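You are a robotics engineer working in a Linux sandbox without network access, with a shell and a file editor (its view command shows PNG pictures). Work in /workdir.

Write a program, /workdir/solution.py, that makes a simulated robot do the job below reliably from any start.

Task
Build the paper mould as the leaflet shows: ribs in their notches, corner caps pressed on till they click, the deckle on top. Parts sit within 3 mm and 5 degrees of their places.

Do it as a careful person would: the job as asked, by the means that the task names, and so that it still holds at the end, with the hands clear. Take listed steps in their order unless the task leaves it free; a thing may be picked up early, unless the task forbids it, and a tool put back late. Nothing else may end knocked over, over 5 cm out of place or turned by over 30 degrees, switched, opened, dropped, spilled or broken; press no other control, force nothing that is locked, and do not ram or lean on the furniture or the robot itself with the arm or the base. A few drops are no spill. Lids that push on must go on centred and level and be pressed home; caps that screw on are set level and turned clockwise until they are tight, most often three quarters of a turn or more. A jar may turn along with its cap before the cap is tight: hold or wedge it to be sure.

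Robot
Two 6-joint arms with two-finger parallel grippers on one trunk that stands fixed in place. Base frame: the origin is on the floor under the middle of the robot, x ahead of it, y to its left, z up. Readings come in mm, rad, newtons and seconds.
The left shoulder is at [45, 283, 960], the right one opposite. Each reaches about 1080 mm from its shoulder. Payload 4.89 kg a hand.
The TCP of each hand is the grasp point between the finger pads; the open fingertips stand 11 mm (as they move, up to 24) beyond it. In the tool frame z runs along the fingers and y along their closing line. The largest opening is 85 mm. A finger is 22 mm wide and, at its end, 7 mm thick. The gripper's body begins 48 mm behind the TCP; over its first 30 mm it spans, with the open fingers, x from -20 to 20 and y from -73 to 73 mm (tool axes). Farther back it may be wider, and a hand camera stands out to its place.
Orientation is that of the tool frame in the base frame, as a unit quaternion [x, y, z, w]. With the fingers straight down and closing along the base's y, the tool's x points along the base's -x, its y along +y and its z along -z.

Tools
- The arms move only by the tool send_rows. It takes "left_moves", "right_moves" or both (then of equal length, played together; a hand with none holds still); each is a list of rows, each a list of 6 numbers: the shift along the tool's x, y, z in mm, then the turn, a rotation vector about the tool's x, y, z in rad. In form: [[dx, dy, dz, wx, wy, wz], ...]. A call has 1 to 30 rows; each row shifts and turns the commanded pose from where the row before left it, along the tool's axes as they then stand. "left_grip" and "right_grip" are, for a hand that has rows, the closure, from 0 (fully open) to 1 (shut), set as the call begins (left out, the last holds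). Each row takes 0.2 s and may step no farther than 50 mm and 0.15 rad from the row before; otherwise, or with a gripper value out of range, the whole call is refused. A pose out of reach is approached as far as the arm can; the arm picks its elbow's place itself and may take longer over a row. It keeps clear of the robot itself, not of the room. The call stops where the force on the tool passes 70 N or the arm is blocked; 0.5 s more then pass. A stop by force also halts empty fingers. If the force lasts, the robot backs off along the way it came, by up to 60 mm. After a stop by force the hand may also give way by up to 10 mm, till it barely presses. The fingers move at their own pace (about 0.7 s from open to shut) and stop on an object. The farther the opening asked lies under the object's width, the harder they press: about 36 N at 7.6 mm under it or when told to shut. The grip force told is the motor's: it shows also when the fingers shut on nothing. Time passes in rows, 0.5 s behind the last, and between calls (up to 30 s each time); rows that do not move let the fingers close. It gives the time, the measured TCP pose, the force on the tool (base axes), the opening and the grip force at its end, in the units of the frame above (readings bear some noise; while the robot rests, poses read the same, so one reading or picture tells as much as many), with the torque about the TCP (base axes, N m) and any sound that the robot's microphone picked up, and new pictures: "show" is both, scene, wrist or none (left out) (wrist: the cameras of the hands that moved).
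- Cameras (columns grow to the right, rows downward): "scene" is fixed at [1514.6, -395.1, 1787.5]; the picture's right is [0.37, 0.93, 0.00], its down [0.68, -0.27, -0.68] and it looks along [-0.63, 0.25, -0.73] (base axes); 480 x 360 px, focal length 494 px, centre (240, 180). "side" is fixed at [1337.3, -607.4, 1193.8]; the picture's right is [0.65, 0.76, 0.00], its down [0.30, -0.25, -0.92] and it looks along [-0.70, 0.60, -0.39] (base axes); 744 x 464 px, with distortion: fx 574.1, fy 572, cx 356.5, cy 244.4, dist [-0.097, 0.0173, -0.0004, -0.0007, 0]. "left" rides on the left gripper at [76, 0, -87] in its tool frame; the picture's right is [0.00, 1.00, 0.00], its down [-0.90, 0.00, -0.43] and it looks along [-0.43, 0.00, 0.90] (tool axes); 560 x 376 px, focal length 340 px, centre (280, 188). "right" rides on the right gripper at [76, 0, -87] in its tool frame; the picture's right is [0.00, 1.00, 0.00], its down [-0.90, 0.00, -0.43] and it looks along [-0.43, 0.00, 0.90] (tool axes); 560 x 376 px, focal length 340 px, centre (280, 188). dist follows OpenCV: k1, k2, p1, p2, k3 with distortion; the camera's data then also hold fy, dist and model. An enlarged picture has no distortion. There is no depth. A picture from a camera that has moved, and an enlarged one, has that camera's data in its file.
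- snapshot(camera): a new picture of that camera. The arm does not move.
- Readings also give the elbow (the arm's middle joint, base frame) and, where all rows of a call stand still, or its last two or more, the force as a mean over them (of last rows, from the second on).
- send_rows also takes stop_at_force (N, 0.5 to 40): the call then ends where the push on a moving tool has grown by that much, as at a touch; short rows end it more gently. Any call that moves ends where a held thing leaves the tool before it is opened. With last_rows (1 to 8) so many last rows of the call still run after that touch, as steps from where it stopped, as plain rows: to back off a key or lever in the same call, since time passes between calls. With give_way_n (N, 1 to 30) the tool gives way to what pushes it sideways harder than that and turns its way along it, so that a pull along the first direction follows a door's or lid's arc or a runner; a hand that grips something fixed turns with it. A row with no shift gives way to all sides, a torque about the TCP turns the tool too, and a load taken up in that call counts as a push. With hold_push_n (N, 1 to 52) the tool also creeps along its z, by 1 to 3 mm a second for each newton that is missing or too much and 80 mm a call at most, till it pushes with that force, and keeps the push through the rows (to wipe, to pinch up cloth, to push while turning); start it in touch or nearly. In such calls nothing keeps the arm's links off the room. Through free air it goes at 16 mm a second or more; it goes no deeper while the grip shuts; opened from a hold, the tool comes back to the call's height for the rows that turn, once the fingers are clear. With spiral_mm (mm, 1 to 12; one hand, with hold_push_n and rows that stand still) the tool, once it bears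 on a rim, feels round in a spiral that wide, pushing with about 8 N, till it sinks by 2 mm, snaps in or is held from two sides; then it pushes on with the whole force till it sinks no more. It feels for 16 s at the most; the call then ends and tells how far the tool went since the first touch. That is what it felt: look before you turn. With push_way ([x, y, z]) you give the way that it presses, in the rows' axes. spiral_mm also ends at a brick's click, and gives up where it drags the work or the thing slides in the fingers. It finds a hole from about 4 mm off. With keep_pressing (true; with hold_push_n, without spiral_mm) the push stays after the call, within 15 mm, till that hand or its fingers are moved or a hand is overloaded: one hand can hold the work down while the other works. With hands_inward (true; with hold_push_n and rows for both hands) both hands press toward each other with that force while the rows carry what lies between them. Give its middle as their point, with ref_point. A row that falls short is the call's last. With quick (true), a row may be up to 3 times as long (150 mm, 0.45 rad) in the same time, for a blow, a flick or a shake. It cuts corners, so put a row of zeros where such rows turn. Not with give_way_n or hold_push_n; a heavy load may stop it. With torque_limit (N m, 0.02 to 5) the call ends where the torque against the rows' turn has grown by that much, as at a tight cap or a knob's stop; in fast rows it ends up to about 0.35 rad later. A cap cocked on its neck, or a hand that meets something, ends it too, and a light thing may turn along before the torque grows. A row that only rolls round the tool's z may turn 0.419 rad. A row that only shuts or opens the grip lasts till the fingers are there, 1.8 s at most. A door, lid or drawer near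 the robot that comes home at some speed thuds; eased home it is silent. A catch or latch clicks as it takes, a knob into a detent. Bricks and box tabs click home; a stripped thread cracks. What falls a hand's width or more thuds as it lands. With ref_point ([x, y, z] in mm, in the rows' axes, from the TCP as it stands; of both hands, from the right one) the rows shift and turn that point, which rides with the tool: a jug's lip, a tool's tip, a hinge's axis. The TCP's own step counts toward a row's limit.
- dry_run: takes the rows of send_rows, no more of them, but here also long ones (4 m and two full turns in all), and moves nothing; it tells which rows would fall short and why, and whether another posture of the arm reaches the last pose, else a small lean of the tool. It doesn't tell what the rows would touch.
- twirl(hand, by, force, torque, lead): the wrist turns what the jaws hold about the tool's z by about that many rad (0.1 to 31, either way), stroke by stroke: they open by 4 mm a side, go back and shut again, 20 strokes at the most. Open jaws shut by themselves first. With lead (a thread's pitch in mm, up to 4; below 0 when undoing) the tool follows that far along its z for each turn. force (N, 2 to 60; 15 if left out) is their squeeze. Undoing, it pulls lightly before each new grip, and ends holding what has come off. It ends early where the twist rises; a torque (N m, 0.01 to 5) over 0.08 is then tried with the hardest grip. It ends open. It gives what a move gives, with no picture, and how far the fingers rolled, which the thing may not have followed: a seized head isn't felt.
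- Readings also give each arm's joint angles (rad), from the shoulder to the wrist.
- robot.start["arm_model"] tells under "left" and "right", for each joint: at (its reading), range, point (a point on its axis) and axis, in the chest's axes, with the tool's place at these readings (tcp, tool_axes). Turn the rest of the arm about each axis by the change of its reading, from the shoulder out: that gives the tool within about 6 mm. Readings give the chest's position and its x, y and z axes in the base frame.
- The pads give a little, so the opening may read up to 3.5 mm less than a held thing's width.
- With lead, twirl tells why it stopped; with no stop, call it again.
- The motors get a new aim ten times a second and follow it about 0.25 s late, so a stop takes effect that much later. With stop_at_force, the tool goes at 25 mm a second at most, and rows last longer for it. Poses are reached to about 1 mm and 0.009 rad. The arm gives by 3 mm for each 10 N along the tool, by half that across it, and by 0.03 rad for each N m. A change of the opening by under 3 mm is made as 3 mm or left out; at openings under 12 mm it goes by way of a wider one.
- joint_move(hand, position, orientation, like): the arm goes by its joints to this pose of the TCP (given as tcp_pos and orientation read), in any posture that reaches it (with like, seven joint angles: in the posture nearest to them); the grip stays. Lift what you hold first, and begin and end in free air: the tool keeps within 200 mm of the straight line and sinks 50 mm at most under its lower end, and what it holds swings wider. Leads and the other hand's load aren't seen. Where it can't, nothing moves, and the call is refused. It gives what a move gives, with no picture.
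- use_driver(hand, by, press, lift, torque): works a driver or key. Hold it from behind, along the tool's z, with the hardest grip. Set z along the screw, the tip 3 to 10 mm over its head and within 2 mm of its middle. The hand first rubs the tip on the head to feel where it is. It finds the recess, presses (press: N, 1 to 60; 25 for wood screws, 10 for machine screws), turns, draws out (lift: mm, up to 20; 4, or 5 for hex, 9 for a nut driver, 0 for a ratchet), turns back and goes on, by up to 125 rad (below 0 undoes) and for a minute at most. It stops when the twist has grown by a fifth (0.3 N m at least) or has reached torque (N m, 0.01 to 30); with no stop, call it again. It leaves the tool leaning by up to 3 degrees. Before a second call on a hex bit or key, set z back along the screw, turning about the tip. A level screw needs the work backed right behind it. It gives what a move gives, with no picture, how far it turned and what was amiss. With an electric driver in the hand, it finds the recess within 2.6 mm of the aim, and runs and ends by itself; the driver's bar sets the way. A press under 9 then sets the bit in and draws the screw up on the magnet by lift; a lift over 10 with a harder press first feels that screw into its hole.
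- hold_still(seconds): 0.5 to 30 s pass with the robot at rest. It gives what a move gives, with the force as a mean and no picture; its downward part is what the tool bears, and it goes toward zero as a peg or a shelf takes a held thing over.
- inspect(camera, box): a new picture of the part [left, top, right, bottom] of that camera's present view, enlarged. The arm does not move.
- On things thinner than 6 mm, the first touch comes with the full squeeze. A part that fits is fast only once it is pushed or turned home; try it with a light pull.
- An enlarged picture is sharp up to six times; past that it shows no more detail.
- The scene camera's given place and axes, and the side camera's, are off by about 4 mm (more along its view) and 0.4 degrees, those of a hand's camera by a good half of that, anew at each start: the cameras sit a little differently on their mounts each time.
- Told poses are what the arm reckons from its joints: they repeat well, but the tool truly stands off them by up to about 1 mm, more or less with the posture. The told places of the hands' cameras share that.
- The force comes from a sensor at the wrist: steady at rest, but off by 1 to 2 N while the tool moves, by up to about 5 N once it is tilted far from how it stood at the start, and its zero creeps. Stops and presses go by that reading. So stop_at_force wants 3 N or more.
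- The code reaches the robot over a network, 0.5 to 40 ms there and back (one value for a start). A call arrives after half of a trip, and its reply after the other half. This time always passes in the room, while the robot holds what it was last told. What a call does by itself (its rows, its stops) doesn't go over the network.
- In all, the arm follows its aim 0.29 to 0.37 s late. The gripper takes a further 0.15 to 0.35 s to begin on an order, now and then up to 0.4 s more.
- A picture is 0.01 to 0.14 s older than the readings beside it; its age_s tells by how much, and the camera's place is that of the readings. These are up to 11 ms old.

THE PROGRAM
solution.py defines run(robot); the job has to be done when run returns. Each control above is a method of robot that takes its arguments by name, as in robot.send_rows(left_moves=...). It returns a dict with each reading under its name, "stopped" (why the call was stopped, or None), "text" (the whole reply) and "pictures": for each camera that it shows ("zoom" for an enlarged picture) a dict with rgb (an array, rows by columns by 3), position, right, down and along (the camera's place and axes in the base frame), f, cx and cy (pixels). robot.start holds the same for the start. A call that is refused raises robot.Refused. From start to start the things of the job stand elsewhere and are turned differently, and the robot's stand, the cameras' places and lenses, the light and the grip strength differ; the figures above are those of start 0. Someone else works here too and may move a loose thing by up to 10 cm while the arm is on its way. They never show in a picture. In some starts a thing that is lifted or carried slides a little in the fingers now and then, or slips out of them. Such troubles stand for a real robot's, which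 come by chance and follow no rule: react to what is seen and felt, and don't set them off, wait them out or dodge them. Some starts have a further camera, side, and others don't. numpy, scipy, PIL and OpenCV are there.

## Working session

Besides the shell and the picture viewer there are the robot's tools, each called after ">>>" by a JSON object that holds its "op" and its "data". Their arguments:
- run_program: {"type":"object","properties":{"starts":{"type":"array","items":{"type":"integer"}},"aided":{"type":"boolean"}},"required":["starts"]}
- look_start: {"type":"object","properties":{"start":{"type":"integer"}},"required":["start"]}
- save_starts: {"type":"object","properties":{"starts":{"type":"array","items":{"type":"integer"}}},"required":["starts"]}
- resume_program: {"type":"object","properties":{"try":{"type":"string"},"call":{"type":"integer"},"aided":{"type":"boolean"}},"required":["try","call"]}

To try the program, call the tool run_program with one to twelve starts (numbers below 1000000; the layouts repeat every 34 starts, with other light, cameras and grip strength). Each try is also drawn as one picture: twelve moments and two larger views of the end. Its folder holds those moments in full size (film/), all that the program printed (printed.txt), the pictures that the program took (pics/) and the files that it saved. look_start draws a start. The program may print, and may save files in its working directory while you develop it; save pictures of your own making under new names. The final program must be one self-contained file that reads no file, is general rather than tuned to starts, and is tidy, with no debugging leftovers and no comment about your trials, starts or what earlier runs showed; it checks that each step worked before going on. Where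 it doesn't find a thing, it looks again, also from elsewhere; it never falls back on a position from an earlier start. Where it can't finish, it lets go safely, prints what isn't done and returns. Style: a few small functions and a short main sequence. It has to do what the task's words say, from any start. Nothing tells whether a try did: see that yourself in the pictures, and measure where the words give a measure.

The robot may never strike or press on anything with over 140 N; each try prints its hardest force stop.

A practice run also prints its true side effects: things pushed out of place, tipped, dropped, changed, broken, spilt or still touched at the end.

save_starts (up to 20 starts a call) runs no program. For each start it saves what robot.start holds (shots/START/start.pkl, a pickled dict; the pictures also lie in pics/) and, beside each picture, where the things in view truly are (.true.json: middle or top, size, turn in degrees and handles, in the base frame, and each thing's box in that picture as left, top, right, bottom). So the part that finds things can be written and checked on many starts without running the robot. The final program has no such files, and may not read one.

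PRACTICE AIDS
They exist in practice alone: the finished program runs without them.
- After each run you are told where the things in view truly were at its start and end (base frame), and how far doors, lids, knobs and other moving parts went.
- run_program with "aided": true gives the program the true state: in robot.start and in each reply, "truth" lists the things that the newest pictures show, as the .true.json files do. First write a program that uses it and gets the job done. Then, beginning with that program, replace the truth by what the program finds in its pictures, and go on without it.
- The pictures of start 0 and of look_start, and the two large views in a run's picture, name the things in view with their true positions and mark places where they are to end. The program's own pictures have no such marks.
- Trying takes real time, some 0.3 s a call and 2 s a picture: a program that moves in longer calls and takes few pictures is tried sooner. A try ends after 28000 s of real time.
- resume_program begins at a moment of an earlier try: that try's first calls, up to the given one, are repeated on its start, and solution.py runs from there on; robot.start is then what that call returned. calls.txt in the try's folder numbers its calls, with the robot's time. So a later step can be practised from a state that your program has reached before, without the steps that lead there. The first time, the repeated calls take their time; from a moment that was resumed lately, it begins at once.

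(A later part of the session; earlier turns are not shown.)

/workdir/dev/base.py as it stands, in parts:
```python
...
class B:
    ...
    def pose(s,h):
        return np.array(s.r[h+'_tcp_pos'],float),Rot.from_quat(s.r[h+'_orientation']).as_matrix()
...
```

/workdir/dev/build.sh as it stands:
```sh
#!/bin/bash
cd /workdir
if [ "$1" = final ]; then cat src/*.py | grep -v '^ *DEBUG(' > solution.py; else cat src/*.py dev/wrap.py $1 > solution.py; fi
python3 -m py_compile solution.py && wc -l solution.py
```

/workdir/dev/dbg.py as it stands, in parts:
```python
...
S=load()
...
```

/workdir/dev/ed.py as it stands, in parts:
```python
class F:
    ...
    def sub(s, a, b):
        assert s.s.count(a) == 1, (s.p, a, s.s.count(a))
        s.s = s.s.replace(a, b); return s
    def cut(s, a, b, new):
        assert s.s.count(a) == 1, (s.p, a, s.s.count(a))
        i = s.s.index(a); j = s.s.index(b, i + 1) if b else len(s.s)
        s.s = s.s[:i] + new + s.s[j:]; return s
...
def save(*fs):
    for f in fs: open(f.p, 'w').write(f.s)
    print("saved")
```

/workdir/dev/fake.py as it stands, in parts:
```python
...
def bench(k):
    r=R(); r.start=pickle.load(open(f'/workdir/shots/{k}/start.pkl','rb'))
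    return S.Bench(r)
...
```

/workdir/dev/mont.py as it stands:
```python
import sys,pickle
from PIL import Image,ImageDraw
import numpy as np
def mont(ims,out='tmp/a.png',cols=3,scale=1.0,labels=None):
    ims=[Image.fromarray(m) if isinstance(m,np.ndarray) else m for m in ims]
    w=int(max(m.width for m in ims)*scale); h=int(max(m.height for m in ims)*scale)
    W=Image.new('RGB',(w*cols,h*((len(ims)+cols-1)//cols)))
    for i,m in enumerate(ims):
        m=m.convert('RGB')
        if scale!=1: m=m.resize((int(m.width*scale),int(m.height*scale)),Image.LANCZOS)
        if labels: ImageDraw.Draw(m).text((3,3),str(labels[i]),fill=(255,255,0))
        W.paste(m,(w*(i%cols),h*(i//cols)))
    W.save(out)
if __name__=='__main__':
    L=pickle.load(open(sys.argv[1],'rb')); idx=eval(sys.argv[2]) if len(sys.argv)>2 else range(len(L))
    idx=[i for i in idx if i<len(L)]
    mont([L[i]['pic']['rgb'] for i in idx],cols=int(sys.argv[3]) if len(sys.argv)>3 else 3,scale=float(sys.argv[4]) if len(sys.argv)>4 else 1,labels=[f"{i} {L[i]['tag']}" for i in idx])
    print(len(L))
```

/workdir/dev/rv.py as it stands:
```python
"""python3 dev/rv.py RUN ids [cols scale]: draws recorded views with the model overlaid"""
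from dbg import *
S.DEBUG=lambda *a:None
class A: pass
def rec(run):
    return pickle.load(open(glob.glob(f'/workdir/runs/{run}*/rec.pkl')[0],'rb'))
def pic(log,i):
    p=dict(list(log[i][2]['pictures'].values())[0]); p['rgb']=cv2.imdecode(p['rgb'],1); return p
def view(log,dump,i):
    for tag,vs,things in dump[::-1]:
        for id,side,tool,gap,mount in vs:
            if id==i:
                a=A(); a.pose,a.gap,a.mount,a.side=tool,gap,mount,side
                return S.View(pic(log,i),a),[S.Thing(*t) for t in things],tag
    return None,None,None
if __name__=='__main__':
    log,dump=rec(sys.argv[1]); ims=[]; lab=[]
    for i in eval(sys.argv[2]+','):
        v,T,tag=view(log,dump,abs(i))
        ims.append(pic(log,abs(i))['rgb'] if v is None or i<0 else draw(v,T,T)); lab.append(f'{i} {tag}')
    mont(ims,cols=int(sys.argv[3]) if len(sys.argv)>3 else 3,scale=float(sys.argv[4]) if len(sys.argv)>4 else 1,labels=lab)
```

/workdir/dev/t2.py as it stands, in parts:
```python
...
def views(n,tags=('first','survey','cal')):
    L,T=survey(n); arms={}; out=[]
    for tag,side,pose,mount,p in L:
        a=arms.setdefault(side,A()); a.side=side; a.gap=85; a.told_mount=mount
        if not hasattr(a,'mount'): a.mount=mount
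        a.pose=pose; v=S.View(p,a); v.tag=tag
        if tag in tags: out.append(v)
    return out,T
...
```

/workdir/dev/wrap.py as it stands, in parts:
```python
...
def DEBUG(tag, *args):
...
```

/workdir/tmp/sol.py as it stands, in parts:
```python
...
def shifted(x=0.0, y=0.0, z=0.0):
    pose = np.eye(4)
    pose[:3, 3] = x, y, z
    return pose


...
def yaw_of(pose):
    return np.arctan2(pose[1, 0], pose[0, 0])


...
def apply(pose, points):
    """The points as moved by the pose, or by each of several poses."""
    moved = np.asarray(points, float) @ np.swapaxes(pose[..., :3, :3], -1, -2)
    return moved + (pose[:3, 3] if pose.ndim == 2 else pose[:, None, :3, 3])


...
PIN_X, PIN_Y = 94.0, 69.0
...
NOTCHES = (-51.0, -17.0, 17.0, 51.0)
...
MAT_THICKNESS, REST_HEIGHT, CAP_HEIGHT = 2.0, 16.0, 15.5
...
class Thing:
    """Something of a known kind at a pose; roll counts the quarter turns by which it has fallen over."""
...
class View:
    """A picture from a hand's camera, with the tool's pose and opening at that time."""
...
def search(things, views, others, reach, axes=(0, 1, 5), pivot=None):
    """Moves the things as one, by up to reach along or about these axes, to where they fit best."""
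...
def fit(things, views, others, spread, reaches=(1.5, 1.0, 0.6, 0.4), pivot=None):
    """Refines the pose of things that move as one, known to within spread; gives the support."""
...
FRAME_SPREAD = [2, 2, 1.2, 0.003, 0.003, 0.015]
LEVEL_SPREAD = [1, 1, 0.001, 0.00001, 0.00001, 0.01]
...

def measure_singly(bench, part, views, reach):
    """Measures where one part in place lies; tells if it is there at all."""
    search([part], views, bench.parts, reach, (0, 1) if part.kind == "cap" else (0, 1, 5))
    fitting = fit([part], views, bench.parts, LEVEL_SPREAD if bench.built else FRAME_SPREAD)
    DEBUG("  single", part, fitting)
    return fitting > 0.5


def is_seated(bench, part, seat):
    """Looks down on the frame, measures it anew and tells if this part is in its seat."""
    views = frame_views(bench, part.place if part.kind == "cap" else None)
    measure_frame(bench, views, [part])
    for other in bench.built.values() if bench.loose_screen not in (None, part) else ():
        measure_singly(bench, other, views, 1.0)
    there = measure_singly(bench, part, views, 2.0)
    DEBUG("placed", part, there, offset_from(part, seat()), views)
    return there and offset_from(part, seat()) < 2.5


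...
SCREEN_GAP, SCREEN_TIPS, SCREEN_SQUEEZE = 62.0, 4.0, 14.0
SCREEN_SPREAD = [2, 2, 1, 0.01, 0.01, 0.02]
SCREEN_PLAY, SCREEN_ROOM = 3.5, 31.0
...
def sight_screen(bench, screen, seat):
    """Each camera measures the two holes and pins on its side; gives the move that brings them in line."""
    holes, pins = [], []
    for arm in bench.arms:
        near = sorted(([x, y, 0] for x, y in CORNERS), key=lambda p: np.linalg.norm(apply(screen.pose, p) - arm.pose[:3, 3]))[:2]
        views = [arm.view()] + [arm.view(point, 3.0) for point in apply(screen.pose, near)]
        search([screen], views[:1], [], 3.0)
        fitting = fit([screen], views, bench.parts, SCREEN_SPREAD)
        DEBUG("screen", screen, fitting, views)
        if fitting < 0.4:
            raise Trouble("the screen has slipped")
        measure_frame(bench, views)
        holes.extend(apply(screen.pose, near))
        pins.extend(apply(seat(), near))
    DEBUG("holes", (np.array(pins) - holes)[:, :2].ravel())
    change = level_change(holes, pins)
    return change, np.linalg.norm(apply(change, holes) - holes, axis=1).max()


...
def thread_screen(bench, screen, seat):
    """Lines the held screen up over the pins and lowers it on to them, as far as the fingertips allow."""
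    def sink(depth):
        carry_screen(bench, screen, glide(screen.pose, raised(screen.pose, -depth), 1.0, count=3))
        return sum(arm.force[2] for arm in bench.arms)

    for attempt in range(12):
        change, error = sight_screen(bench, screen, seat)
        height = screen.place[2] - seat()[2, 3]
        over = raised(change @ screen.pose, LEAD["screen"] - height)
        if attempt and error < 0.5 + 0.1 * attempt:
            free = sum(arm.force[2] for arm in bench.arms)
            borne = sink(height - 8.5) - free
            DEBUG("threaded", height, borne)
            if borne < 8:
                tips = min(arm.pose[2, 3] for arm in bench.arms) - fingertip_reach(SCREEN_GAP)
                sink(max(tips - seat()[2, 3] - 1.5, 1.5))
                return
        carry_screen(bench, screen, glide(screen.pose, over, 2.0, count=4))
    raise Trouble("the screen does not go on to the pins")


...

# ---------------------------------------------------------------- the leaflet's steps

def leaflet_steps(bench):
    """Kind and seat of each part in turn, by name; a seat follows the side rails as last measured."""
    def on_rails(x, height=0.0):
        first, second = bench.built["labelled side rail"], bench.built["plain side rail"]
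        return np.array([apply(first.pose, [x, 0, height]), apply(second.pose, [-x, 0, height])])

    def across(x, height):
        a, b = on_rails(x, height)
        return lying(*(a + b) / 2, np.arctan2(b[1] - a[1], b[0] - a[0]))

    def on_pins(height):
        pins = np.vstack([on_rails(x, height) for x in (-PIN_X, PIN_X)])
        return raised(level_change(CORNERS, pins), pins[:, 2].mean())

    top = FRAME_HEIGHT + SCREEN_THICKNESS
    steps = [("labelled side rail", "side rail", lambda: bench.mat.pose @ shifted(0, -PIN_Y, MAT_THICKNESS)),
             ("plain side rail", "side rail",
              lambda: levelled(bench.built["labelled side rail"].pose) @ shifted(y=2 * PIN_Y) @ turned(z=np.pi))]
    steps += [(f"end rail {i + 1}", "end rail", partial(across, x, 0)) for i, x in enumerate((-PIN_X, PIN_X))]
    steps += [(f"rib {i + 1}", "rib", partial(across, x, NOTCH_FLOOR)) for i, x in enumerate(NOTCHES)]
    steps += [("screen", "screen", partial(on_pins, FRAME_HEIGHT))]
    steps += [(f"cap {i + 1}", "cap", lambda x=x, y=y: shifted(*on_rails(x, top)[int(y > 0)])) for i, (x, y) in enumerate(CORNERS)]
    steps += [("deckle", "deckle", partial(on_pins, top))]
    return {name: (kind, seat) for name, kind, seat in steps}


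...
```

```bash
cd /workdir; cat dev/dbg.py | head -40; cat > dev/scr.py <<'EOF'
from rv import *
import multiprocessing as mp
def views_in(log,vs):
    out=[]
    for id,side,tool,gap,mount in vs:
        a=A(); a.pose,a.gap,a.mount,a.side=tool,gap,mount,side
        out.append(S.View(pic(log,id),a))
    return out
def old(screen,views,parts):
    S.search([screen], views[:1], [], 3.0)
    return S.fit([screen], views, parts, S.SCREEN_SPREAD)
def new(screen,views,parts):
    S.search([screen], views[1:], [], 3.0, (0,1,2))
    return S.fit([screen], views, parts, [3,3,3,0.02,0.02,0.02], (2.5,2,1.5,1,0.6,0.4))
def new2(screen,views,parts):
    S.search([screen], views[:1], [], 3.0)
    return S.fit([screen], views, parts, [3,3,3,0.02,0.02,0.02], (4,3,2.5,2,1.5,1,0.6,0.4))
def job(run):
    log,dump=rec(run); E=[d for d in dump if d[0]=='screen'][-2:]; res=[]
    if len(E)<2: return run,None
    for proc in (old,new,new2):
        holes=[];sup=[];zs=[]
        for tag,vs,things in E:
            T=[S.Thing(*t) for t in things]; screen=[t for t in T if t.kind=='screen'][0]
            V=views_in(log,vs); sup.append(proc(screen,V,T))
            near=sorted(([x,y,0] for x,y in S.CORNERS),key=lambda p:np.linalg.norm(S.apply(screen.pose,p)-V[0].tool[:3,3]))[:2]
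            h=S.apply(screen.pose,near); holes.append(h); zs.append(h[:,2].mean()-V[0].tool[2,3])
        d=holes[0].mean(0)-holes[1].mean(0); span=np.linalg.norm(d[:2]); span-=188 if span>160 else 138
        res.append((min(sup),span,*zs))
    return run,np.array(res)
if __name__=='__main__':
    runs=[d.split('/')[-1] for d in sorted(glob.glob('/workdir/runs/02[2-7]_*'))]
    R=[]
    with mp.Pool(4) as p:
        for run,r in p.imap(job,runs):
            if r is not None: R.append(r); print(run,*[f"| {a:.2f} {b:5.1f} {c:5.1f} {d:5.1f}" for a,b,c,d in r])
    R=np.array(R); print(R.mean(0).round(2)); print(R.std(0).round(2))
EOF
nproc; cd dev && time python3 scr.py
```

```text
import sys,pickle,glob,os
sys.path.insert(0,'/workdir/dev')
from mont import mont
def load(*names):
    src=''.join(open(f).read() for f in sorted(glob.glob('/workdir/src/*.py')))
    open('/workdir/tmp/sol.py','w').write(src)
    sys.path.insert(0,'/workdir/tmp')
    import sol
    return sol
S=load()
import numpy as np, cv2
np.set_printoptions(precision=2,suppress=True,linewidth=200)
def draw(view,things,others=(),k=1,fingers=False):
    im=cv2.resize(np.clip(view.rgb,0,255).astype(np.uint8),None,fx=k,fy=k,interpolation=cv2.INTER_CUBIC)
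    for t in things:
        for e in S.edges_in([t],[view],others):
            e.measure(0.5); off,w=e.nearest()
            px=(view.project(S.apply(t.pose,e.points))+0.5)*k-0.5
            for p,o,ww in zip(px,off,w):
                ok=ww>0.2 and abs(o)<max(0.9,0.35*e.scale)
                cv2.circle(im,(int(p[0]*16),int(p[1]*16)),12,(0,255,0) if ok else (255,0,255),-1,cv2.LINE_AA,4)
    if fingers:
        sh=S.Shape(list(S.finger_boxes(view.gap)))
        for p in (view.project(S.apply(view.tool,sh.edges[:,:3]))+0.5)*k-0.5:
            if abs(p).max()<3000: cv2.circle(im,(int(p[0]*16),int(p[1]*16)),8,(0,255,255),-1,cv2.LINE_AA,4)
    return im
2
022_start103 | 0.95   1.1 -13.7 -12.9 | 0.95   1.1 -13.7 -12.8 | 0.95   1.1 -13.7 -12.8
022_start110 | 0.98   0.9 -14.7 -14.4 | 0.98   0.9 -14.7 -14.4 | 0.98   0.9 -14.7 -14.4
022_start114 | 0.91   2.0 -13.0 -13.3 | 0.91   1.0 -13.0 -14.5 | 0.91   1.0 -13.0 -14.5
022_start115 | 0.99   2.6 -14.8 -13.1 | 0.99   2.6 -14.8 -13.1 | 0.99   2.6 -14.8 -13.1
022_start116 | 0.92   0.3 -12.2 -15.2 | 0.96   1.5 -12.1 -13.8 | 0.96   1.5 -12.1 -13.8
022_start117 | 0.96  -1.0 -12.0 -11.8 | 0.96  -1.0 -12.1 -11.8 | 0.96  -1.0 -12.1 -11.8
022_start118 | 0.98  -2.2  -8.0 -11.6 | 0.98  -2.0  -7.8 -11.7 | 0.98  -2.0  -7.8 -11.7
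022_start119 | 0.93   0.9 -13.9 -12.2 | 0.96   0.0 -14.9 -12.1 | 0.96   0.0 -14.9 -12.2
022_start120 | 0.99   0.7 -13.8 -11.8 | 0.99   0.7 -13.7 -11.8 | 0.99   0.7 -13.7 -11.8
022_start121 | 0.93   3.3 -11.9 -13.4 | 0.64   1.1 -12.5 -14.2 | 0.99   1.8 -12.3 -14.8
022_start122 | 0.97   0.2 -16.9 -15.0 | 0.97   0.2 -16.9 -15.0 | 0.97   0.2 -16.9 -15.0
023_start124 | 0.92   2.1 -13.7 -13.8 | 0.99   0.1 -14.5 -15.6 | 1.00   0.3 -14.4 -15.4
023_start125 | 0.99   0.6 -11.8 -11.9 | 0.99   0.7 -11.7 -11.9 | 0.99   0.7 -11.7 -11.9
023_start126 | 0.94  -0.4 -13.3 -13.6 | 0.96   0.5 -13.3 -12.5 | 0.96   0.5 -13.3 -12.6
023_start128 | 0.99   1.6 -15.3 -14.9 | 0.99   1.7 -15.3 -14.9 | 0.99   1.7 -15.3 -14.9
023_start130 | 0.97  -0.3 -12.7 -14.1 | 0.97  -0.3 -12.7 -14.1 | 0.97  -0.3 -12.7 -14.1
023_start132 | 0.97   1.0 -13.8 -12.6 | 0.97   1.0 -13.8 -12.6 | 0.97   1.0 -13.8 -12.6
024_start123 | 0.99   0.1 -13.2 -13.2 | 0.99   0.2 -13.2 -13.2 | 0.99   0.2 -13.2 -13.2
024_start127 | 0.97   0.3 -13.6 -12.9 | 0.97   0.3 -13.6 -12.9 | 0.97   0.3 -13.6 -12.9
024_start129 | 0.94   1.3 -16.8 -15.5 | 0.94   1.3 -16.8 -15.5 | 0.94   1.3 -16.8 -15.5
024_start131 | 0.97   0.7 -13.0 -13.4 | 0.97   0.6 -13.0 -13.5 | 0.97   0.6 -13.0 -13.5
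024_start133 | 0.94   0.4 -15.9 -13.1 | 0.94   0.3 -15.9 -13.2 | 0.94   0.3 -15.9 -13.2
026_start13 | 0.99  -0.2 -14.4 -14.9 | 0.99  -0.2 -14.4 -14.9 | 0.99  -0.2 -14.4 -14.9
026_start2 | 0.93   1.5 -13.7 -15.7 | 0.93   1.5 -13.7 -15.6 | 0.93   1.5 -13.7 -15.6
026_start22 | 0.99   0.3 -12.5 -12.9 | 0.99   0.3 -12.5 -12.9 | 0.99   0.3 -12.5 -12.9
026_start35 | 0.96   0.7 -13.2 -13.1 | 0.96   0.7 -13.2 -13.2 | 0.96   0.7 -13.2 -13.2
026_start7 | 0.94   0.2 -14.6 -12.5 | 0.94   0.2 -14.6 -12.5 | 0.94   0.2 -14.6 -12.5
027_start134 | 0.94  -1.0 -15.4 -13.8 | 0.96  -0.0 -14.3 -13.8 | 0.96  -0.0 -14.3 -13.8
027_start135 | 0.93   1.4 -10.7 -12.7 | 0.93   1.4 -10.7 -12.7 | 0.93   1.4 -10.7 -12.7
027_start136 | 0.92  -0.8 -14.5 -15.2 | 0.92  -0.8 -14.5 -15.2 | 0.92  -0.8 -14.5 -15.2
027_start137 | 0.97  -0.1 -14.8 -13.2 | 0.97  -0.1 -14.8 -13.2 | 0.97  -0.1 -14.8 -13.2
027_start138 | 0.94   1.7 -11.8 -15.0 | 0.94   1.7 -11.7 -15.0 | 0.94   1.7 -11.7 -15.0
027_start140 | 0.96   2.6 -12.7 -14.4 | 0.96   2.6 -12.8 -14.3 | 0.96   2.6 -12.8 -14.3
027_start141 | 0.99   0.5 -15.6 -14.2 | 0.99   0.5 -15.6 -14.2 | 0.99   0.5 -15.6 -14.2
027_start142 | 0.94   1.4 -13.4 -15.0 | 0.94   1.4 -13.3 -15.0 | 0.94   1.4 -13.3 -15.0
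027_start143 | 0.92   2.5 -14.9 -13.3 | 0.94   1.1 -14.9 -15.1 | 0.94   1.1 -14.9 -15.0
027_start144 | 0.98   1.5 -15.7 -12.5 | 0.98   1.5 -15.7 -12.5 | 0.98   1.5 -15.7 -12.5
027_start145 | 0.96   1.3 -12.8 -13.2 | 0.96   1.3 -12.8 -13.2 | 0.96   1.3 -12.8 -13.2
[[  0.96   0.78 -13.65 -13.56]
 [  0.95   0.67 -13.67 -13.64]
 [  0.96   0.69 -13.67 -13.65]]
[[0.03 1.11 1.69 1.11]
 [0.06 0.9  1.68 1.17]
 [0.02 0.91 1.68 1.17]]
real	0m9.373s
user	0m16.108s
sys	0m1.809s
```

```bash
cd /workdir/dev; python3 - <<'EOF'
from ed import *
f=F('f_main')
f.sub('SCREEN_SPREAD = [2, 2, 1, 0.01, 0.01, 0.02]','SCREEN_SPREAD = [3, 3, 3, 0.012, 0.012, 0.02]')
f.sub('fitting = fit([screen], views, bench.parts, SCREEN_SPREAD)','fitting = fit([screen], views, bench.parts, SCREEN_SPREAD, (4, 3, 2.5, 2, 1.5, 1, 0.6, 0.4))')
f.sub('if borne < 8:','if borne < 2 + 0.2 * attempt:')
f.sub('bench.mat.pose @ shifted(0, -PIN_Y, MAT_THICKNESS))','bench.mat.pose @ shifted(-CREEP, -PIN_Y, MAT_THICKNESS))')
f.sub("""# ---------------------------------------------------------------- the leaflet's steps
""","""# ---------------------------------------------------------------- the leaflet's steps

CREEP = 1.2  # pressing the caps shoves the frame about this far from the robot

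""")
e=F('e_handle')
e.cut('def measure_singly','def is_seated','''def measure_singly(bench, part, views, reach):
    """Measures where one part in place lies, a side rail also whole notches off; tells if it is there at all."""
    start, trials = part.pose, []
    for notches in (0, -1, 1) if part.kind == "side rail" else (0,):
        part.pose = start @ shifted(x=notches * (NOTCHES[1] - NOTCHES[0]))
        search([part], views, bench.parts, reach, (0, 1) if part.kind == "cap" else (0, 1, 5))
        trials.append((fit([part], views, bench.parts, LEVEL_SPREAD if bench.built else FRAME_SPREAD), part.pose))
    fitting, part.pose = max(trials, key=lambda trial: trial[0])
    DEBUG("  single", part, fitting, [t[0] for t in trials])
    return fitting > 0.5


''')
save(f); save(e)
EOF
cd ..; dev/build.sh; cat dev/ed.py; sed -i 's/\[3,3,3,0.02,0.02,0.02\], (2.5,2,1.5,1,0.6,0.4)/[3,3,3,0.012,0.012,0.02], (4,3,2.5,2,1.5,1,0.6,0.4)/; s/S.search(\[screen\], views\[1:\], \[\], 3.0, (0,1,2))/S.search([screen], views[:1], [], 3.0)/' dev/scr.py; cd dev; python3 scr.py | tail -9
```

```text
saved
saved
1998 solution.py
class F:
    def __init__(s, name): s.p = '/workdir/src/' + name + '.py'; s.s = open(s.p).read()
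    def sub(s, a, b):
        assert s.s.count(a) == 1, (s.p, a, s.s.count(a))
        s.s = s.s.replace(a, b); return s
    def cut(s, a, b, new):
        assert s.s.count(a) == 1, (s.p, a, s.s.count(a))
        i = s.s.index(a); j = s.s.index(b, i + 1) if b else len(s.s)
        s.s = s.s[:i] + new + s.s[j:]; return s
    def add(s, new): s.s += new; return s
def save(*fs):
    for f in fs: open(f.p, 'w').write(f.s)
    print("saved")
027_start143 | 0.92   2.5 -14.9 -13.3 | 0.94   1.1 -14.9 -15.1 | 0.94   1.1 -14.9 -15.0
027_start144 | 0.98   1.5 -15.7 -12.5 | 0.98   1.5 -15.7 -12.5 | 0.98   1.5 -15.7 -12.5
027_start145 | 0.96   1.3 -12.8 -13.2 | 0.96   1.3 -12.8 -13.2 | 0.96   1.3 -12.8 -13.2
[[  0.96   0.8  -13.64 -13.55]
 [  0.96   0.69 -13.67 -13.65]
 [  0.96   0.69 -13.67 -13.65]]
[[0.02 1.1  1.69 1.11]
 [0.02 0.92 1.68 1.17]
 [0.02 0.91 1.68 1.17]]
```

```bash
cd /workdir/dev; cat > al.py <<'EOF'
from scr import *
def job(run):
    log,dump=rec(run); out=[]
    for tag,vs,things in [d for d in dump if d[0]=='placed'][:8]:
        T=[S.Thing(*t) for t in things]; V=views_in(log,vs)
        for r in [t for t in T if t.kind=='side rail' and abs(t.pose[2,3]-742.5)<2.5 and abs(np.sin(S.yaw_of(t.pose)))<0.03]:
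            p=r.pose; s=[]
            for k in (0,-1,1):
                r.pose=p@S.shifted(x=34*k); S.search([r],V,T,1.0); s.append(S.fit([r],V,T,S.LEVEL_SPREAD))
            r.pose=p; out.append(s[0]-max(s[1:]))
    return run,np.array(out)
if __name__=='__main__':
    runs=[d.split('/')[-1] for d in sorted(glob.glob('/workdir/runs/027_*'))]
    with mp.Pool(2) as p:
        for run,r in p.imap(job,runs): print(run,r)
EOF
time python3 al.py
```

```text
027_start134 [0.35 0.24 0.3  0.27 0.12 0.22 0.1  0.25 0.09 0.15 0.28 0.34 0.15 0.4  0.18]
027_start135 [0.36 0.3  0.3  0.26 0.12 0.26 0.13 0.25 0.09 0.3  0.11 0.18 0.33 0.31 0.14]
027_start136 [0.19 0.35 0.36 0.26 0.14 0.26 0.14 0.25 0.11 0.31 0.12 0.35 0.17 0.2  0.39]
027_start137 [0.32 0.35 0.33 0.26 0.15 0.27 0.13 0.25 0.11 0.29 0.14 0.35 0.17 0.36 0.19]
027_start138 [0.35 0.35 0.34 0.27 0.13 0.24 0.12 0.25 0.09 0.27 0.1  0.33 0.12 0.4  0.17]
027_start139 [ 0.14 -0.39  0.35]
027_start140 [0.35 0.11 0.32 0.33 0.25 0.12 0.22 0.13 0.23 0.09 0.28 0.11 0.34 0.14 0.33 0.17]
027_start141 [0.36 0.3  0.26 0.3  0.22 0.14 0.27 0.11 0.27 0.14 0.32 0.34 0.34 0.39 0.3 ]
027_start142 [0.35 0.23 0.31 0.29 0.24 0.12 0.09 0.22 0.26 0.11 0.27 0.13 0.33 0.13 0.19 0.37]
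027_start143 [0.28 0.34 0.33 0.34 0.28 0.14 0.26 0.13 0.26 0.12 0.29 0.13 0.34 0.17 0.37 0.15]
027_start144 [0.33 0.34 0.34 0.25 0.14 0.24 0.13 0.26 0.1  0.3  0.11 0.36 0.16 0.39 0.16]
027_start145 [0.35 0.32 0.32 0.28 0.14 0.28 0.14 0.24 0.12 0.14 0.3  0.35 0.17 0.36 0.2 ]
real	0m20.267s
user	0m39.792s
sys	0m0.266s
```

>>> {"op": "run_program", "data": {"starts": [139,143,146,147,148,149,150,151,152,153,154,155]}}

```text
start 139: the program ran to its end; ended at 624 s after 441 calls; force stops 0; side effects: none; picture: runs/028_start139/film.png
truly, at the start (base frame, mm): labelled side rail middle [700.0, -99.0, 759.0], turned 0.0 degrees; plain side rail middle [695.0, -195.0, 757.0], turned -178.0 degrees; end rail middle [532.0, -150.0, 751.0], turned 1.0 degrees; end rail middle [459.0, -158.0, 751.0], turned -9.0 degrees; mould rib middle [754.0, -22.0, 749.0], turned -124.0 degrees; mould rib middle [630.0, 2.0, 749.0], turned -152.0 degrees; mould rib middle [899.0, -217.0, 747.0], turned -118.0 degrees; mould rib middle [1083.0, -202.0, 747.0], turned 141.0 degrees; wire screen middle [412.0, 32.0, 757.0], turned -3.0 degrees; deckle frame middle [1006.0, 47.0, 746.0], turned 19.0 degrees; corner cap middle [570.0, -134.0, 748.0], turned 4.0 degrees; corner cap middle [656.0, -244.0, 748.0], turned -39.0 degrees; corner cap middle [648.0, -155.0, 748.0], turned 22.0 degrees; corner cap middle [356.0, -135.0, 748.0], turned 110.0 degrees; mould leaflet middle [596.0, 260.0, 873.0], turned -7.0 degrees
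truly, at the end (base frame, mm): labelled side rail middle [700.0, -100.0, 759.0], turned 0.0 degrees; plain side rail middle [700.0, 38.0, 759.0], turned 180.0 degrees; end rail middle [606.0, -31.0, 753.0], turned 0.0 degrees; end rail middle [794.0, -32.0, 753.0], turned 0.0 degrees; mould rib middle [683.0, -33.0, 757.0], turned 180.0 degrees; mould rib middle [649.0, -33.0, 757.0], turned 0.0 degrees; mould rib middle [717.0, -32.0, 757.0], turned 180.0 degrees; mould rib middle [751.0, -33.0, 757.0], turned 180.0 degrees; wire screen middle [700.0, -32.0, 765.0], turned 0.0 degrees; deckle frame middle [700.0, -31.0, 773.0], turned 0.0 degrees; corner cap middle [606.0, -100.0, 775.0], turned 4.0 degrees; corner cap middle [794.0, -101.0, 775.0], turned -35.0 degrees; corner cap middle [606.0, 38.0, 775.0], turned 21.0 degrees; corner cap middle [794.0, 38.0, 775.0], turned 110.0 degrees
The mould is built.

start 143: the program ran to its end; ended at 689 s after 491 calls; force stops 0; side effects: none; picture: runs/028_start143/film.png
truly, at the start (base frame, mm): labelled side rail middle [721.0, 69.0, 759.0], turned 90.0 degrees; plain side rail middle [695.0, -91.0, 757.0], turned -179.0 degrees; end rail middle [492.0, -69.0, 751.0], turned 19.0 degrees; end rail middle [378.0, -48.0, 751.0], turned -20.0 degrees; mould rib middle [692.0, -158.0, 747.0], turned -90.0 degrees; mould rib middle [959.0, -68.0, 747.0], turned -180.0 degrees; mould rib middle [922.0, -76.0, 747.0], turned -9.0 degrees; mould rib middle [815.0, -20.0, 747.0], turned -60.0 degrees; wire screen middle [398.0, 158.0, 757.0], turned -5.0 degrees; deckle frame middle [918.0, 137.0, 746.0], turned -166.0 degrees; corner cap middle [374.0, -166.0, 748.0], turned 94.0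 degrees; corner cap middle [429.0, -166.0, 748.0], turned 172.0 degrees; corner cap middle [668.0, 109.0, 750.0], turned 175.0 degrees; corner cap middle [310.0, -147.0, 748.0], turned 96.0 degrees; mould leaflet middle [613.0, 394.0, 873.0], turned -2.0 degrees
truly, at the end (base frame, mm): labelled side rail middle [649.0, 0.0, 759.0], turned 0.0 degrees; plain side rail middle [649.0, 138.0, 759.0], turned -180.0 degrees; end rail middle [555.0, 69.0, 753.0], turned 0.0 degrees; end rail middle [743.0, 70.0, 753.0], turned 0.0 degrees; mould rib middle [632.0, 69.0, 757.0], turned -180.0 degrees; mould rib middle [700.0, 68.0, 757.0], turned -180.0 degrees; mould rib middle [666.0, 68.0, 757.0], turned 0.0 degrees; mould rib middle [598.0, 68.0, 757.0], turned 0.0 degrees; wire screen middle [649.0, 69.0, 765.0], turned 0.0 degrees; deckle frame middle [648.0, 69.0, 773.0], turned -180.0 degrees; corner cap middle [743.0, 0.0, 775.0], turned 90.0 degrees; corner cap middle [555.0, 0.0, 775.0], turned 172.0 degrees; corner cap middle [555.0, 138.0, 775.0], turned 173.0 degrees; corner cap middle [743.0, 139.0, 775.0], turned 96.0 degrees; mould leaflet middle [613.0, 394.0, 873.0], turned -2.0 degrees
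The mould is built.

start 146: the program ran to its end; ended at 727 s after 540 calls; force stops 0; side effects: none; picture: runs/028_start146/film.png
truly, at the start (base frame, mm): labelled side rail middle [768.0, -4.0, 759.0], turned -96.0 degrees; plain side rail middle [654.0, -216.0, 757.0], turned 29.0 degrees; end rail middle [530.0, -158.0, 751.0], turned 0.0 degrees; end rail middle [455.0, -139.0, 751.0], turned -2.0 degrees; mould rib middle [692.0, 10.0, 749.0], turned -166.0 degrees; mould rib middle [830.0, -153.0, 748.0], turned -164.0 degrees; mould rib middle [943.0, -168.0, 747.0], turned -11.0 degrees; mould rib middle [1007.0, -163.0, 747.0], turned 168.0 degrees; wire screen middle [443.0, 44.0, 757.0], turned 2.0 degrees; deckle frame middle [991.0, 33.0, 746.0], turned 10.0 degrees; corner cap middle [382.0, -177.0, 748.0], turned 159.0 degrees; corner cap middle [630.0, -60.0, 750.0], turned 106.0 degrees; corner cap middle [665.0, -100.0, 750.0], turned 166.0 degrees; corner cap middle [396.0, -238.0, 748.0], turned -122.0 degrees; mould leaflet middle [637.0, 246.0, 873.0], turned 2.0 degrees
truly, at the end (base frame, mm): labelled side rail middle [700.0, -97.0, 759.0], turned 0.0 degrees; plain side rail middle [699.0, 41.0, 759.0], turned -180.0 degrees; end rail middle [605.0, -29.0, 753.0], turned 0.0 degrees; end rail middle [793.0, -28.0, 753.0], turned 0.0 degrees; mould rib middle [648.0, -30.0, 757.0], turned 0.0 degrees; mould rib middle [682.0, -30.0, 757.0], turned -180.0 degrees; mould rib middle [716.0, -29.0, 757.0], turned 0.0 degrees; mould rib middle [751.0, -28.0, 757.0], turned -180.0 degrees; wire screen middle [700.0, -29.0, 765.0], turned 0.0 degrees; deckle frame middle [700.0, -29.0, 773.0], turned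 0.0 degrees; corner cap middle [794.0, -97.0, 775.0], turned 159.0 degrees; corner cap middle [605.0, 40.0, 775.0], turned 108.0 degrees; corner cap middle [606.0, -98.0, 775.0], turned 167.0 degrees; corner cap middle [793.0, 41.0, 775.0], turned -122.0 degrees
cap 1: the cap is not in the fingers
The mould is built.

start 147: the program ran to its end; ended at 717 s after 499 calls; force stops 0; side effects: none; picture: runs/028_start147/film.png
truly, at the start (base frame, mm): labelled side rail middle [628.0, 15.0, 759.0], turned -9.0 degrees; plain side rail middle [706.0, -120.0, 757.0], turned 174.0 degrees; end rail middle [485.0, -53.0, 751.0], turned -3.0 degrees; end rail middle [386.0, -64.0, 751.0], turned -2.0 degrees; mould rib middle [727.0, -44.0, 747.0], turned 83.0 degrees; mould rib middle [576.0, 85.0, 749.0], turned -109.0 degrees; mould rib middle [790.0, 157.0, 748.0], turned 167.0 degrees; mould rib middle [699.0, 154.0, 749.0], turned 148.0 degrees; wire screen middle [411.0, 151.0, 757.0], turned 1.0 degrees; deckle frame middle [949.0, 21.0, 746.0], turned 66.0 degrees; corner cap middle [536.0, -70.0, 748.0], turned 27.0 degrees; corner cap middle [328.0, -164.0, 748.0], turned -91.0 degrees; corner cap middle [625.0, -63.0, 748.0], turned -131.0 degrees; corner cap middle [432.0, -41.0, 748.0], turned -172.0 degrees; mould leaflet middle [595.0, 359.0, 873.0], turned -4.0 degrees
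truly, at the end (base frame, mm): labelled side rail middle [650.0, 1.0, 759.0], turned 0.0 degrees; plain side rail middle [650.0, 140.0, 759.0], turned -180.0 degrees; end rail middle [556.0, 70.0, 753.0], turned 0.0 degrees; end rail middle [744.0, 71.0, 753.0], turned 0.0 degrees; mould rib middle [633.0, 70.0, 757.0], turned -180.0 degrees; mould rib middle [599.0, 71.0, 757.0], turned 0.0 degrees; mould rib middle [667.0, 71.0, 757.0], turned -180.0 degrees; mould rib middle [701.0, 71.0, 757.0], turned -180.0 degrees; wire screen middle [650.0, 70.0, 765.0], turned 0.0 degrees; deckle frame middle [650.0, 71.0, 773.0], turned 0.0 degrees; corner cap middle [556.0, 1.0, 775.0], turned 28.0 degrees; corner cap middle [744.0, 140.0, 775.0], turned -92.0 degrees; corner cap middle [556.0, 139.0, 775.0], turned -131.0 degrees; corner cap middle [744.0, 1.0, 775.0], turned -172.0 degrees; mould leaflet middle [595.0, 359.0, 873.0], turned -4.0 degrees
end rail 2: the end rail is not in the fingers
The mould is built.

start 148: the program ran to its end; ended at 637 s after 457 calls; force stops 0; side effects: none; picture: runs/028_start148/film.png
truly, at the start (base frame, mm): labelled side rail middle [650.0, -49.0, 759.0], turned 0.0 degrees; plain side rail middle [698.0, -133.0, 757.0], turned -175.0 degrees; end rail middle [481.0, -127.0, 751.0], turned -4.0 degrees; end rail middle [416.0, -109.0, 751.0], turned 4.0 degrees; mould rib middle [832.0, -115.0, 747.0], turned -7.0 degrees; mould rib middle [618.0, 66.0, 749.0], turned 93.0 degrees; mould rib middle [884.0, -97.0, 747.0], turned 15.0 degrees; mould rib middle [980.0, -97.0, 747.0], turned 53.0 degrees; wire screen middle [384.0, 82.0, 757.0], turned -5.0 degrees; deckle frame middle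 [916.0, 93.0, 746.0], turned 13.0 degrees; corner cap middle [334.0, -50.0, 748.0], turned 38.0 degrees; corner cap middle [337.0, -195.0, 748.0], turned 147.0 degrees; corner cap middle [530.0, -115.0, 748.0], turned -85.0 degrees; corner cap middle [653.0, 33.0, 750.0], turned -36.0 degrees; mould leaflet middle [520.0, 319.0, 873.0], turned -1.0 degrees
truly, at the end (base frame, mm): labelled side rail middle [651.0, -49.0, 759.0], turned 0.0 degrees; plain side rail middle [652.0, 90.0, 759.0], turned 180.0 degrees; end rail middle [557.0, 21.0, 753.0], turned -1.0 degrees; end rail middle [745.0, 20.0, 753.0], turned -1.0 degrees; mould rib middle [635.0, 19.0, 757.0], turned -1.0 degrees; mould rib middle [601.0, 20.0, 757.0], turned 179.0 degrees; mould rib middle [668.0, 19.0, 757.0], turned -1.0 degrees; mould rib middle [702.0, 22.0, 757.0], turned -1.0 degrees; wire screen middle [651.0, 20.0, 765.0], turned -1.0 degrees; deckle frame middle [652.0, 20.0, 773.0], turned 0.0 degrees; corner cap middle [745.0, -49.0, 775.0], turned 39.0 degrees; corner cap middle [746.0, 89.0, 775.0], turned 147.0 degrees; corner cap middle [557.0, -49.0, 775.0], turned -86.0 degrees; corner cap middle [558.0, 90.0, 775.0], turned -36.0 degrees; mould leaflet middle [520.0, 319.0, 873.0], turned -1.0 degrees
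The mould is built.

start 149: the program ran to its end; ended at 731 s after 501 calls; force stops 0; side effects: none; picture: runs/028_start149/film.png
truly, at the start (base frame, mm): labelled side rail middle [622.0, -98.0, 759.0], turned 169.0 degrees; plain side rail middle [554.0, -198.0, 757.0], turned 179.0 degrees; end rail middle [502.0, 53.0, 753.0], turned 161.0 degrees; end rail middle [360.0, -140.0, 751.0], turned 78.0 degrees; mould rib middle [867.0, -172.0, 747.0], turned -177.0 degrees; mould rib middle [589.0, 85.0, 749.0], turned 155.0 degrees; mould rib middle [981.0, -138.0, 747.0], turned 45.0 degrees; mould rib middle [783.0, -174.0, 747.0], turned -15.0 degrees; wire screen middle [335.0, 16.0, 757.0], turned 1.0 degrees; deckle frame middle [845.0, 20.0, 746.0], turned 0.0 degrees; corner cap middle [488.0, -240.0, 748.0], turned 164.0 degrees; corner cap middle [488.0, -159.0, 748.0], turned 25.0 degrees; corner cap middle [325.0, -213.0, 748.0], turned -179.0 degrees; corner cap middle [277.0, -206.0, 748.0], turned -155.0 degrees; mould leaflet middle [631.0, 271.0, 873.0], turned -1.0 degrees
truly, at the end (base frame, mm): labelled side rail middle [601.0, -98.0, 759.0], turned 0.0 degrees; plain side rail middle [601.0, 39.0, 759.0], turned 180.0 degrees; end rail middle [507.0, -29.0, 753.0], turned -180.0 degrees; end rail middle [695.0, -29.0, 753.0], turned 0.0 degrees; mould rib middle [618.0, -31.0, 757.0], turned -180.0 degrees; mould rib middle [550.0, -30.0, 757.0], turned -180.0 degrees; mould rib middle [652.0, -29.0, 757.0], turned 0.0 degrees; mould rib middle [584.0, -30.0, 757.0], turned 0.0 degrees; wire screen middle [601.0, -30.0, 765.0], turned 0.0 degrees; deckle frame middle [601.0, -30.0, 773.0], turned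 0.0 degrees; corner cap middle [507.0, 40.0, 775.0], turned 164.0 degrees; corner cap middle [507.0, -99.0, 775.0], turned 25.0 degrees; corner cap middle [695.0, -98.0, 775.0], turned -178.0 degrees; corner cap middle [695.0, 39.0, 775.0], turned -159.0 degrees
labelled side rail: the side rail is not in the fingers
The mould is built.

start 150: the program ran to its end; ended at 746 s after 540 calls; force stops 0; side effects: none; picture: runs/028_start150/film.png
truly, at the start (base frame, mm): labelled side rail middle [648.0, 5.0, 759.0], turned -3.0 degrees; plain side rail middle [688.0, -102.0, 757.0], turned -157.0 degrees; end rail middle [585.0, 118.0, 753.0], turned 0.0 degrees; end rail middle [432.0, -57.0, 751.0], turned -12.0 degrees; mould rib middle [825.0, -33.0, 747.0], turned 3.0 degrees; mould rib middle [894.0, -69.0, 747.0], turned 0.0 degrees; mould rib middle [1007.0, 21.0, 747.0], turned -102.0 degrees; mould rib middle [1001.0, -36.0, 747.0], turned -97.0 degrees; wire screen middle [425.0, 145.0, 757.0], turned 0.0 degrees; deckle frame middle [922.0, 145.0, 746.0], turned -5.0 degrees; corner cap middle [512.0, -136.0, 748.0], turned 121.0 degrees; corner cap middle [338.0, -27.0, 748.0], turned 24.0 degrees; corner cap middle [681.0, 47.0, 750.0], turned 83.0 degrees; mould leaflet middle [568.0, 370.0, 873.0], turned 6.0 degrees
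truly, at the end (base frame, mm): labelled side rail middle [651.0, 1.0, 759.0], turned 0.0 degrees; plain side rail middle [651.0, 140.0, 759.0], turned 180.0 degrees; end rail middle [744.0, 70.0, 753.0], turned 180.0 degrees; end rail middle [556.0, 70.0, 753.0], turned 0.0 degrees; mould rib middle [599.0, 69.0, 757.0], turned 0.0 degrees; mould rib middle [634.0, 70.0, 757.0], turned 0.0 degrees; mould rib middle [702.0, 69.0, 757.0], turned 0.0 degrees; mould rib middle [668.0, 70.0, 757.0], turned 0.0 degrees; wire screen middle [650.0, 70.0, 765.0], turned 0.0 degrees; deckle frame middle [650.0, 71.0, 773.0], turned 0.0 degrees; corner cap middle [557.0, 1.0, 775.0], turned 121.0 degrees; corner cap middle [557.0, 140.0, 775.0], turned 23.0 degrees; corner cap middle [745.0, 1.0, 775.0], turned 66.0 degrees; corner cap middle [745.0, 139.0, 775.0], turned 70.0 degrees; mould leaflet middle [568.0, 370.0, 873.0], turned 6.0 degrees
end rail 1: the right arm did not get to [555.  70. 828.]: stopped in row 1 (right hand): the held thing left the tool; the commanded pose is now the measured one
cap 1: the cap is not in the fingers
The mould is built.

start 151: the program ran to its end; ended at 706 s after 510 calls; force stops 0; side effects: none; picture: runs/028_start151/film.png
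truly, at the start (base frame, mm): labelled side rail middle [604.0, -144.0, 759.0], turned 0.0 degrees; plain side rail middle [573.0, -229.0, 757.0], turned -164.0 degrees; end rail middle [416.0, -205.0, 751.0], turned -1.0 degrees; end rail middle [327.0, -193.0, 751.0], turned -9.0 degrees; mould rib middle [598.0, -60.0, 749.0], turned -99.0 degrees; mould rib middle [956.0, 23.0, 747.0], turned 170.0 degrees; mould rib middle [847.0, -200.0, 747.0], turned 23.0 degrees; mould rib middle [1013.0, -164.0, 747.0], turned -8.0 degrees; wire screen middle [351.0, 4.0, 757.0], turned -4.0 degrees; deckle frame middle [782.0, 1.0, 748.0], turned 96.0 degrees; corner cap middle [574.0, -294.0, 748.0], turned -35.0 degrees; corner cap middle [326.0, -301.0, 748.0], turned 19.0 degrees; corner cap middle [608.0, 64.0, 748.0], turned -3.0 degrees; corner cap middle [500.0, -95.0, 750.0], turned 32.0 degrees; mould leaflet middle [664.0, 237.0, 873.0], turned 2.0 degrees
truly, at the end (base frame, mm): labelled side rail middle [600.0, -149.0, 759.0], turned 0.0 degrees; plain side rail middle [600.0, -11.0, 759.0], turned -180.0 degrees; end rail middle [505.0, -80.0, 753.0], turned 0.0 degrees; end rail middle [693.0, -80.0, 753.0], turned 0.0 degrees; mould rib middle [549.0, -81.0, 757.0], turned 0.0 degrees; mould rib middle [617.0, -81.0, 757.0], turned -180.0 degrees; mould rib middle [583.0, -81.0, 757.0], turned 0.0 degrees; mould rib middle [651.0, -81.0, 757.0], turned 0.0 degrees; wire screen middle [599.0, -80.0, 765.0], turned 0.0 degrees; deckle frame middle [600.0, -80.0, 773.0], turned -180.0 degrees; corner cap middle [694.0, -149.0, 775.0], turned -33.0 degrees; corner cap middle [694.0, -11.0, 775.0], turned 19.0 degrees; corner cap middle [506.0, -11.0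, 775.0], turned -2.0 degrees; corner cap middle [506.0, -150.0, 775.0], turned 32.0 degrees
labelled side rail: the fingers met something on the way to the deckle
The mould is built.

start 152: the program ran to its end; ended at 735 s after 522 calls; force stops 0; side effects: none; picture: runs/028_start152/film.png
truly, at the start (base frame, mm): labelled side rail middle [705.0, 193.0, 759.0], turned 92.0 degrees; plain side rail middle [761.0, -58.0, 757.0], turned -172.0 degrees; end rail middle [493.0, 19.0, 751.0], turned -1.0 degrees; end rail middle [599.0, 233.0, 752.0], turned 55.0 degrees; mould rib middle [603.0, 91.0, 749.0], turned -83.0 degrees; mould rib middle [604.0, 25.0, 749.0], turned -87.0 degrees; mould rib middle [967.0, -69.0, 747.0], turned 74.0 degrees; mould rib middle [952.0, 20.0, 747.0], turned -133.0 degrees; wire screen middle [377.0, 213.0, 757.0], turned -10.0 degrees; deckle frame middle [912.0, 195.0, 746.0], turned 4.0 degrees; corner cap middle [412.0, 94.0, 748.0], turned -5.0 degrees; corner cap middle [303.0, -52.0, 748.0], turned 2.0 degrees; corner cap middle [315.0, 65.0, 748.0], turned 110.0 degrees; corner cap middle [592.0, -46.0, 748.0], turned 102.0 degrees; mould leaflet middle [655.0, 452.0, 873.0], turned -1.0 degrees
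truly, at the end (base frame, mm): labelled side rail middle [650.0, 51.0, 759.0], turned 0.0 degrees; plain side rail middle [651.0, 189.0, 759.0], turned 180.0 degrees; end rail middle [556.0, 121.0, 753.0], turned 0.0 degrees; end rail middle [744.0, 120.0, 753.0], turned 180.0 degrees; mould rib middle [633.0, 119.0, 757.0], turned 0.0 degrees; mould rib middle [599.0, 119.0, 757.0], turned 0.0 degrees; mould rib middle [701.0, 121.0, 757.0], turned 0.0 degrees; mould rib middle [667.0, 122.0, 757.0], turned 180.0 degrees; wire screen middle [650.0, 121.0, 765.0], turned 0.0 degrees; deckle frame middle [650.0, 121.0, 773.0], turned 0.0 degrees; corner cap middle [557.0, 190.0, 775.0], turned -5.0 degrees; corner cap middle [745.0, 189.0, 775.0], turned 2.0 degrees; corner cap middle [744.0, 51.0, 775.0], turned 111.0 degrees; corner cap middle [556.0, 51.0, 775.0], turned 102.0 degrees; mould leaflet middle [655.0, 452.0, 873.0], turned -1.0 degrees
The mould is built.

start 153: the program ran to its end; ended at 689 s after 523 calls; force stops 0; side effects: none; picture: runs/028_start153/film.png
truly, at the start (base frame, mm): labelled side rail middle [600.0, -99.0, 759.0], turned 0.0 degrees; plain side rail middle [663.0, -204.0, 757.0], turned -38.0 degrees; end rail middle [447.0, -179.0, 751.0], turned 0.0 degrees; end rail middle [618.0, 112.0, 751.0], turned -123.0 degrees; mould rib middle [872.0, -115.0, 747.0], turned -33.0 degrees; mould rib middle [791.0, -179.0, 747.0], turned 13.0 degrees; mould rib middle [603.0, -42.0, 749.0], turned 106.0 degrees; mould rib middle [948.0, -243.0, 747.0], turned 98.0 degrees; wire screen middle [350.0, 67.0, 757.0], turned 7.0 degrees; deckle frame middle [878.0, 51.0, 746.0], turned 5.0 degrees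; corner cap middle [316.0, -148.0, 748.0], turned 175.0 degrees; corner cap middle [528.0, 26.0, 750.0], turned 21.0 degrees; mould leaflet middle [577.0, 292.0, 873.0], turned -1.0 degrees
truly, at the end (base frame, mm): labelled side rail middle [601.0, -99.0, 759.0], turned 0.0 degrees; plain side rail middle [601.0, 39.0, 759.0], turned -180.0 degrees; end rail middle [506.0, -31.0, 753.0], turned 0.0 degrees; end rail middle [694.0, -31.0, 753.0], turned 0.0 degrees; mould rib middle [618.0, -30.0, 757.0], turned 0.0 degrees; mould rib middle [584.0, -31.0, 757.0], turned 0.0 degrees; mould rib middle [550.0, -29.0, 757.0], turned 0.0 degrees; mould rib middle [652.0, -32.0, 757.0], turned 180.0 degrees; wire screen middle [601.0, -30.0, 765.0], turned 0.0 degrees; deckle frame middle [601.0, -30.0, 773.0], turned 0.0 degrees; corner cap middle [507.0, -99.0, 775.0], turned -117.0 degrees; corner cap middle [695.0, -99.0, 775.0], turned 176.0 degrees; corner cap middle [507.0, 39.0, 775.0], turned 20.0 degrees; mould leaflet middle [577.0, 292.0, 873.0], turned -1.0 degrees
labelled side rail: the side rail is not in its place
The mould is built.

start 154: the program ran to its end; ended at 632 s after 469 calls; force stops 0; side effects: none; picture: runs/028_start154/film.png
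truly, at the start (base frame, mm): labelled side rail middle [584.0, 55.0, 759.0], turned -20.0 degrees; plain side rail middle [693.0, -175.0, 757.0], turned -4.0 degrees; end rail middle [431.0, -123.0, 751.0], turned 7.0 degrees; end rail middle [381.0, -130.0, 751.0], turned -2.0 degrees; mould rib middle [538.0, -54.0, 749.0], turned -73.0 degrees; mould rib middle [734.0, -78.0, 747.0], turned -47.0 degrees; mould rib middle [881.0, -100.0, 747.0], turned -10.0 degrees; mould rib middle [958.0, -127.0, 747.0], turned 15.0 degrees; wire screen middle [322.0, 92.0, 757.0], turned -1.0 degrees; deckle frame middle [885.0, 69.0, 746.0], turned 1.0 degrees; corner cap middle [485.0, -185.0, 748.0], turned 43.0 degrees; corner cap middle [294.0, -59.0, 748.0], turned 142.0 degrees; corner cap middle [503.0, -114.0, 748.0], turned 28.0 degrees; corner cap middle [288.0, -111.0, 748.0], turned 97.0 degrees; mould leaflet middle [630.0, 319.0, 873.0], turned 9.0 degrees
truly, at the end (base frame, mm): labelled side rail middle [602.0, -49.0, 759.0], turned 0.0 degrees; plain side rail middle [600.0, 89.0, 759.0], turned -180.0 degrees; end rail middle [506.0, 20.0, 753.0], turned 1.0 degrees; end rail middle [694.0, 21.0, 753.0], turned 1.0 degrees; mould rib middle [550.0, 19.0, 757.0], turned 1.0 degrees; mould rib middle [584.0, 19.0, 757.0], turned 1.0 degrees; mould rib middle [618.0, 19.0, 757.0], turned 1.0 degrees; mould rib middle [652.0, 19.0, 757.0], turned 1.0 degrees; wire screen middle [601.0, 20.0, 765.0], turned 1.0 degrees; deckle frame middle [600.0, 20.0, 773.0], turned 0.0 degrees; corner cap middle [696.0, -49.0, 775.0], turned 43.0 degrees; corner cap middle [506.0, 89.0, 775.0], turned 142.0 degrees; corner cap middle [508.0, -49.0, 775.0], turned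 28.0 degrees; corner cap middle [694.0, 90.0, 775.0], turned 97.0 degrees
The mould is built.

start 155: the program ran to its end; ended at 690 s after 509 calls; force stops 0; side effects: none; picture: runs/028_start155/film.png
truly, at the start (base frame, mm): labelled side rail middle [601.0, -41.0, 759.0], turned -3.0 degrees; plain side rail middle [605.0, -176.0, 757.0], turned 168.0 degrees; end rail middle [432.0, -111.0, 751.0], turned -3.0 degrees; end rail middle [352.0, -108.0, 751.0], turned 1.0 degrees; mould rib middle [752.0, -120.0, 747.0], turned 3.0 degrees; mould rib middle [633.0, 50.0, 749.0], turned 48.0 degrees; mould rib middle [893.0, -40.0, 747.0], turned -78.0 degrees; mould rib middle [865.0, -142.0, 747.0], turned -102.0 degrees; wire screen middle [312.0, 82.0, 757.0], turned 8.0 degrees; deckle frame middle [864.0, 96.0, 746.0], turned -12.0 degrees; corner cap middle [232.0, -92.0, 748.0], turned -118.0 degrees; corner cap middle [274.0, -88.0, 748.0], turned 176.0 degrees; corner cap middle [507.0, -117.0, 748.0], turned -36.0 degrees; corner cap middle [270.0, -119.0, 748.0], turned -20.0 degrees; mould leaflet middle [607.0, 336.0, 873.0], turned -6.0 degrees
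truly, at the end (base frame, mm): labelled side rail middle [600.0, -49.0, 759.0], turned 0.0 degrees; plain side rail middle [600.0, 89.0, 759.0], turned -180.0 degrees; end rail middle [505.0, 20.0, 753.0], turned 0.0 degrees; end rail middle [694.0, 20.0, 753.0], turned 0.0 degrees; mould rib middle [583.0, 19.0, 757.0], turned 0.0 degrees; mould rib middle [549.0, 20.0, 757.0], turned 180.0 degrees; mould rib middle [651.0, 19.0, 757.0], turned 0.0 degrees; mould rib middle [617.0, 19.0, 757.0], turned 0.0 degrees; wire screen middle [599.0, 20.0, 765.0], turned 0.0 degrees; deckle frame middle [599.0, 20.0, 773.0], turned 0.0 degrees; corner cap middle [694.0, 89.0, 775.0], turned -120.0 degrees; corner cap middle [506.0, 89.0, 775.0], turned 176.0 degrees; corner cap middle [506.0, -49.0, 775.0], turned -22.0 degrees; corner cap middle [694.0, -49.0, 775.0], turned -20.0 degrees; mould leaflet middle [607.0, 336.0, 873.0], turned -6.0 degrees
rib 1: the rib is not in the fingers
cap 1: the frame is no longer where it was
The mould is built.
```

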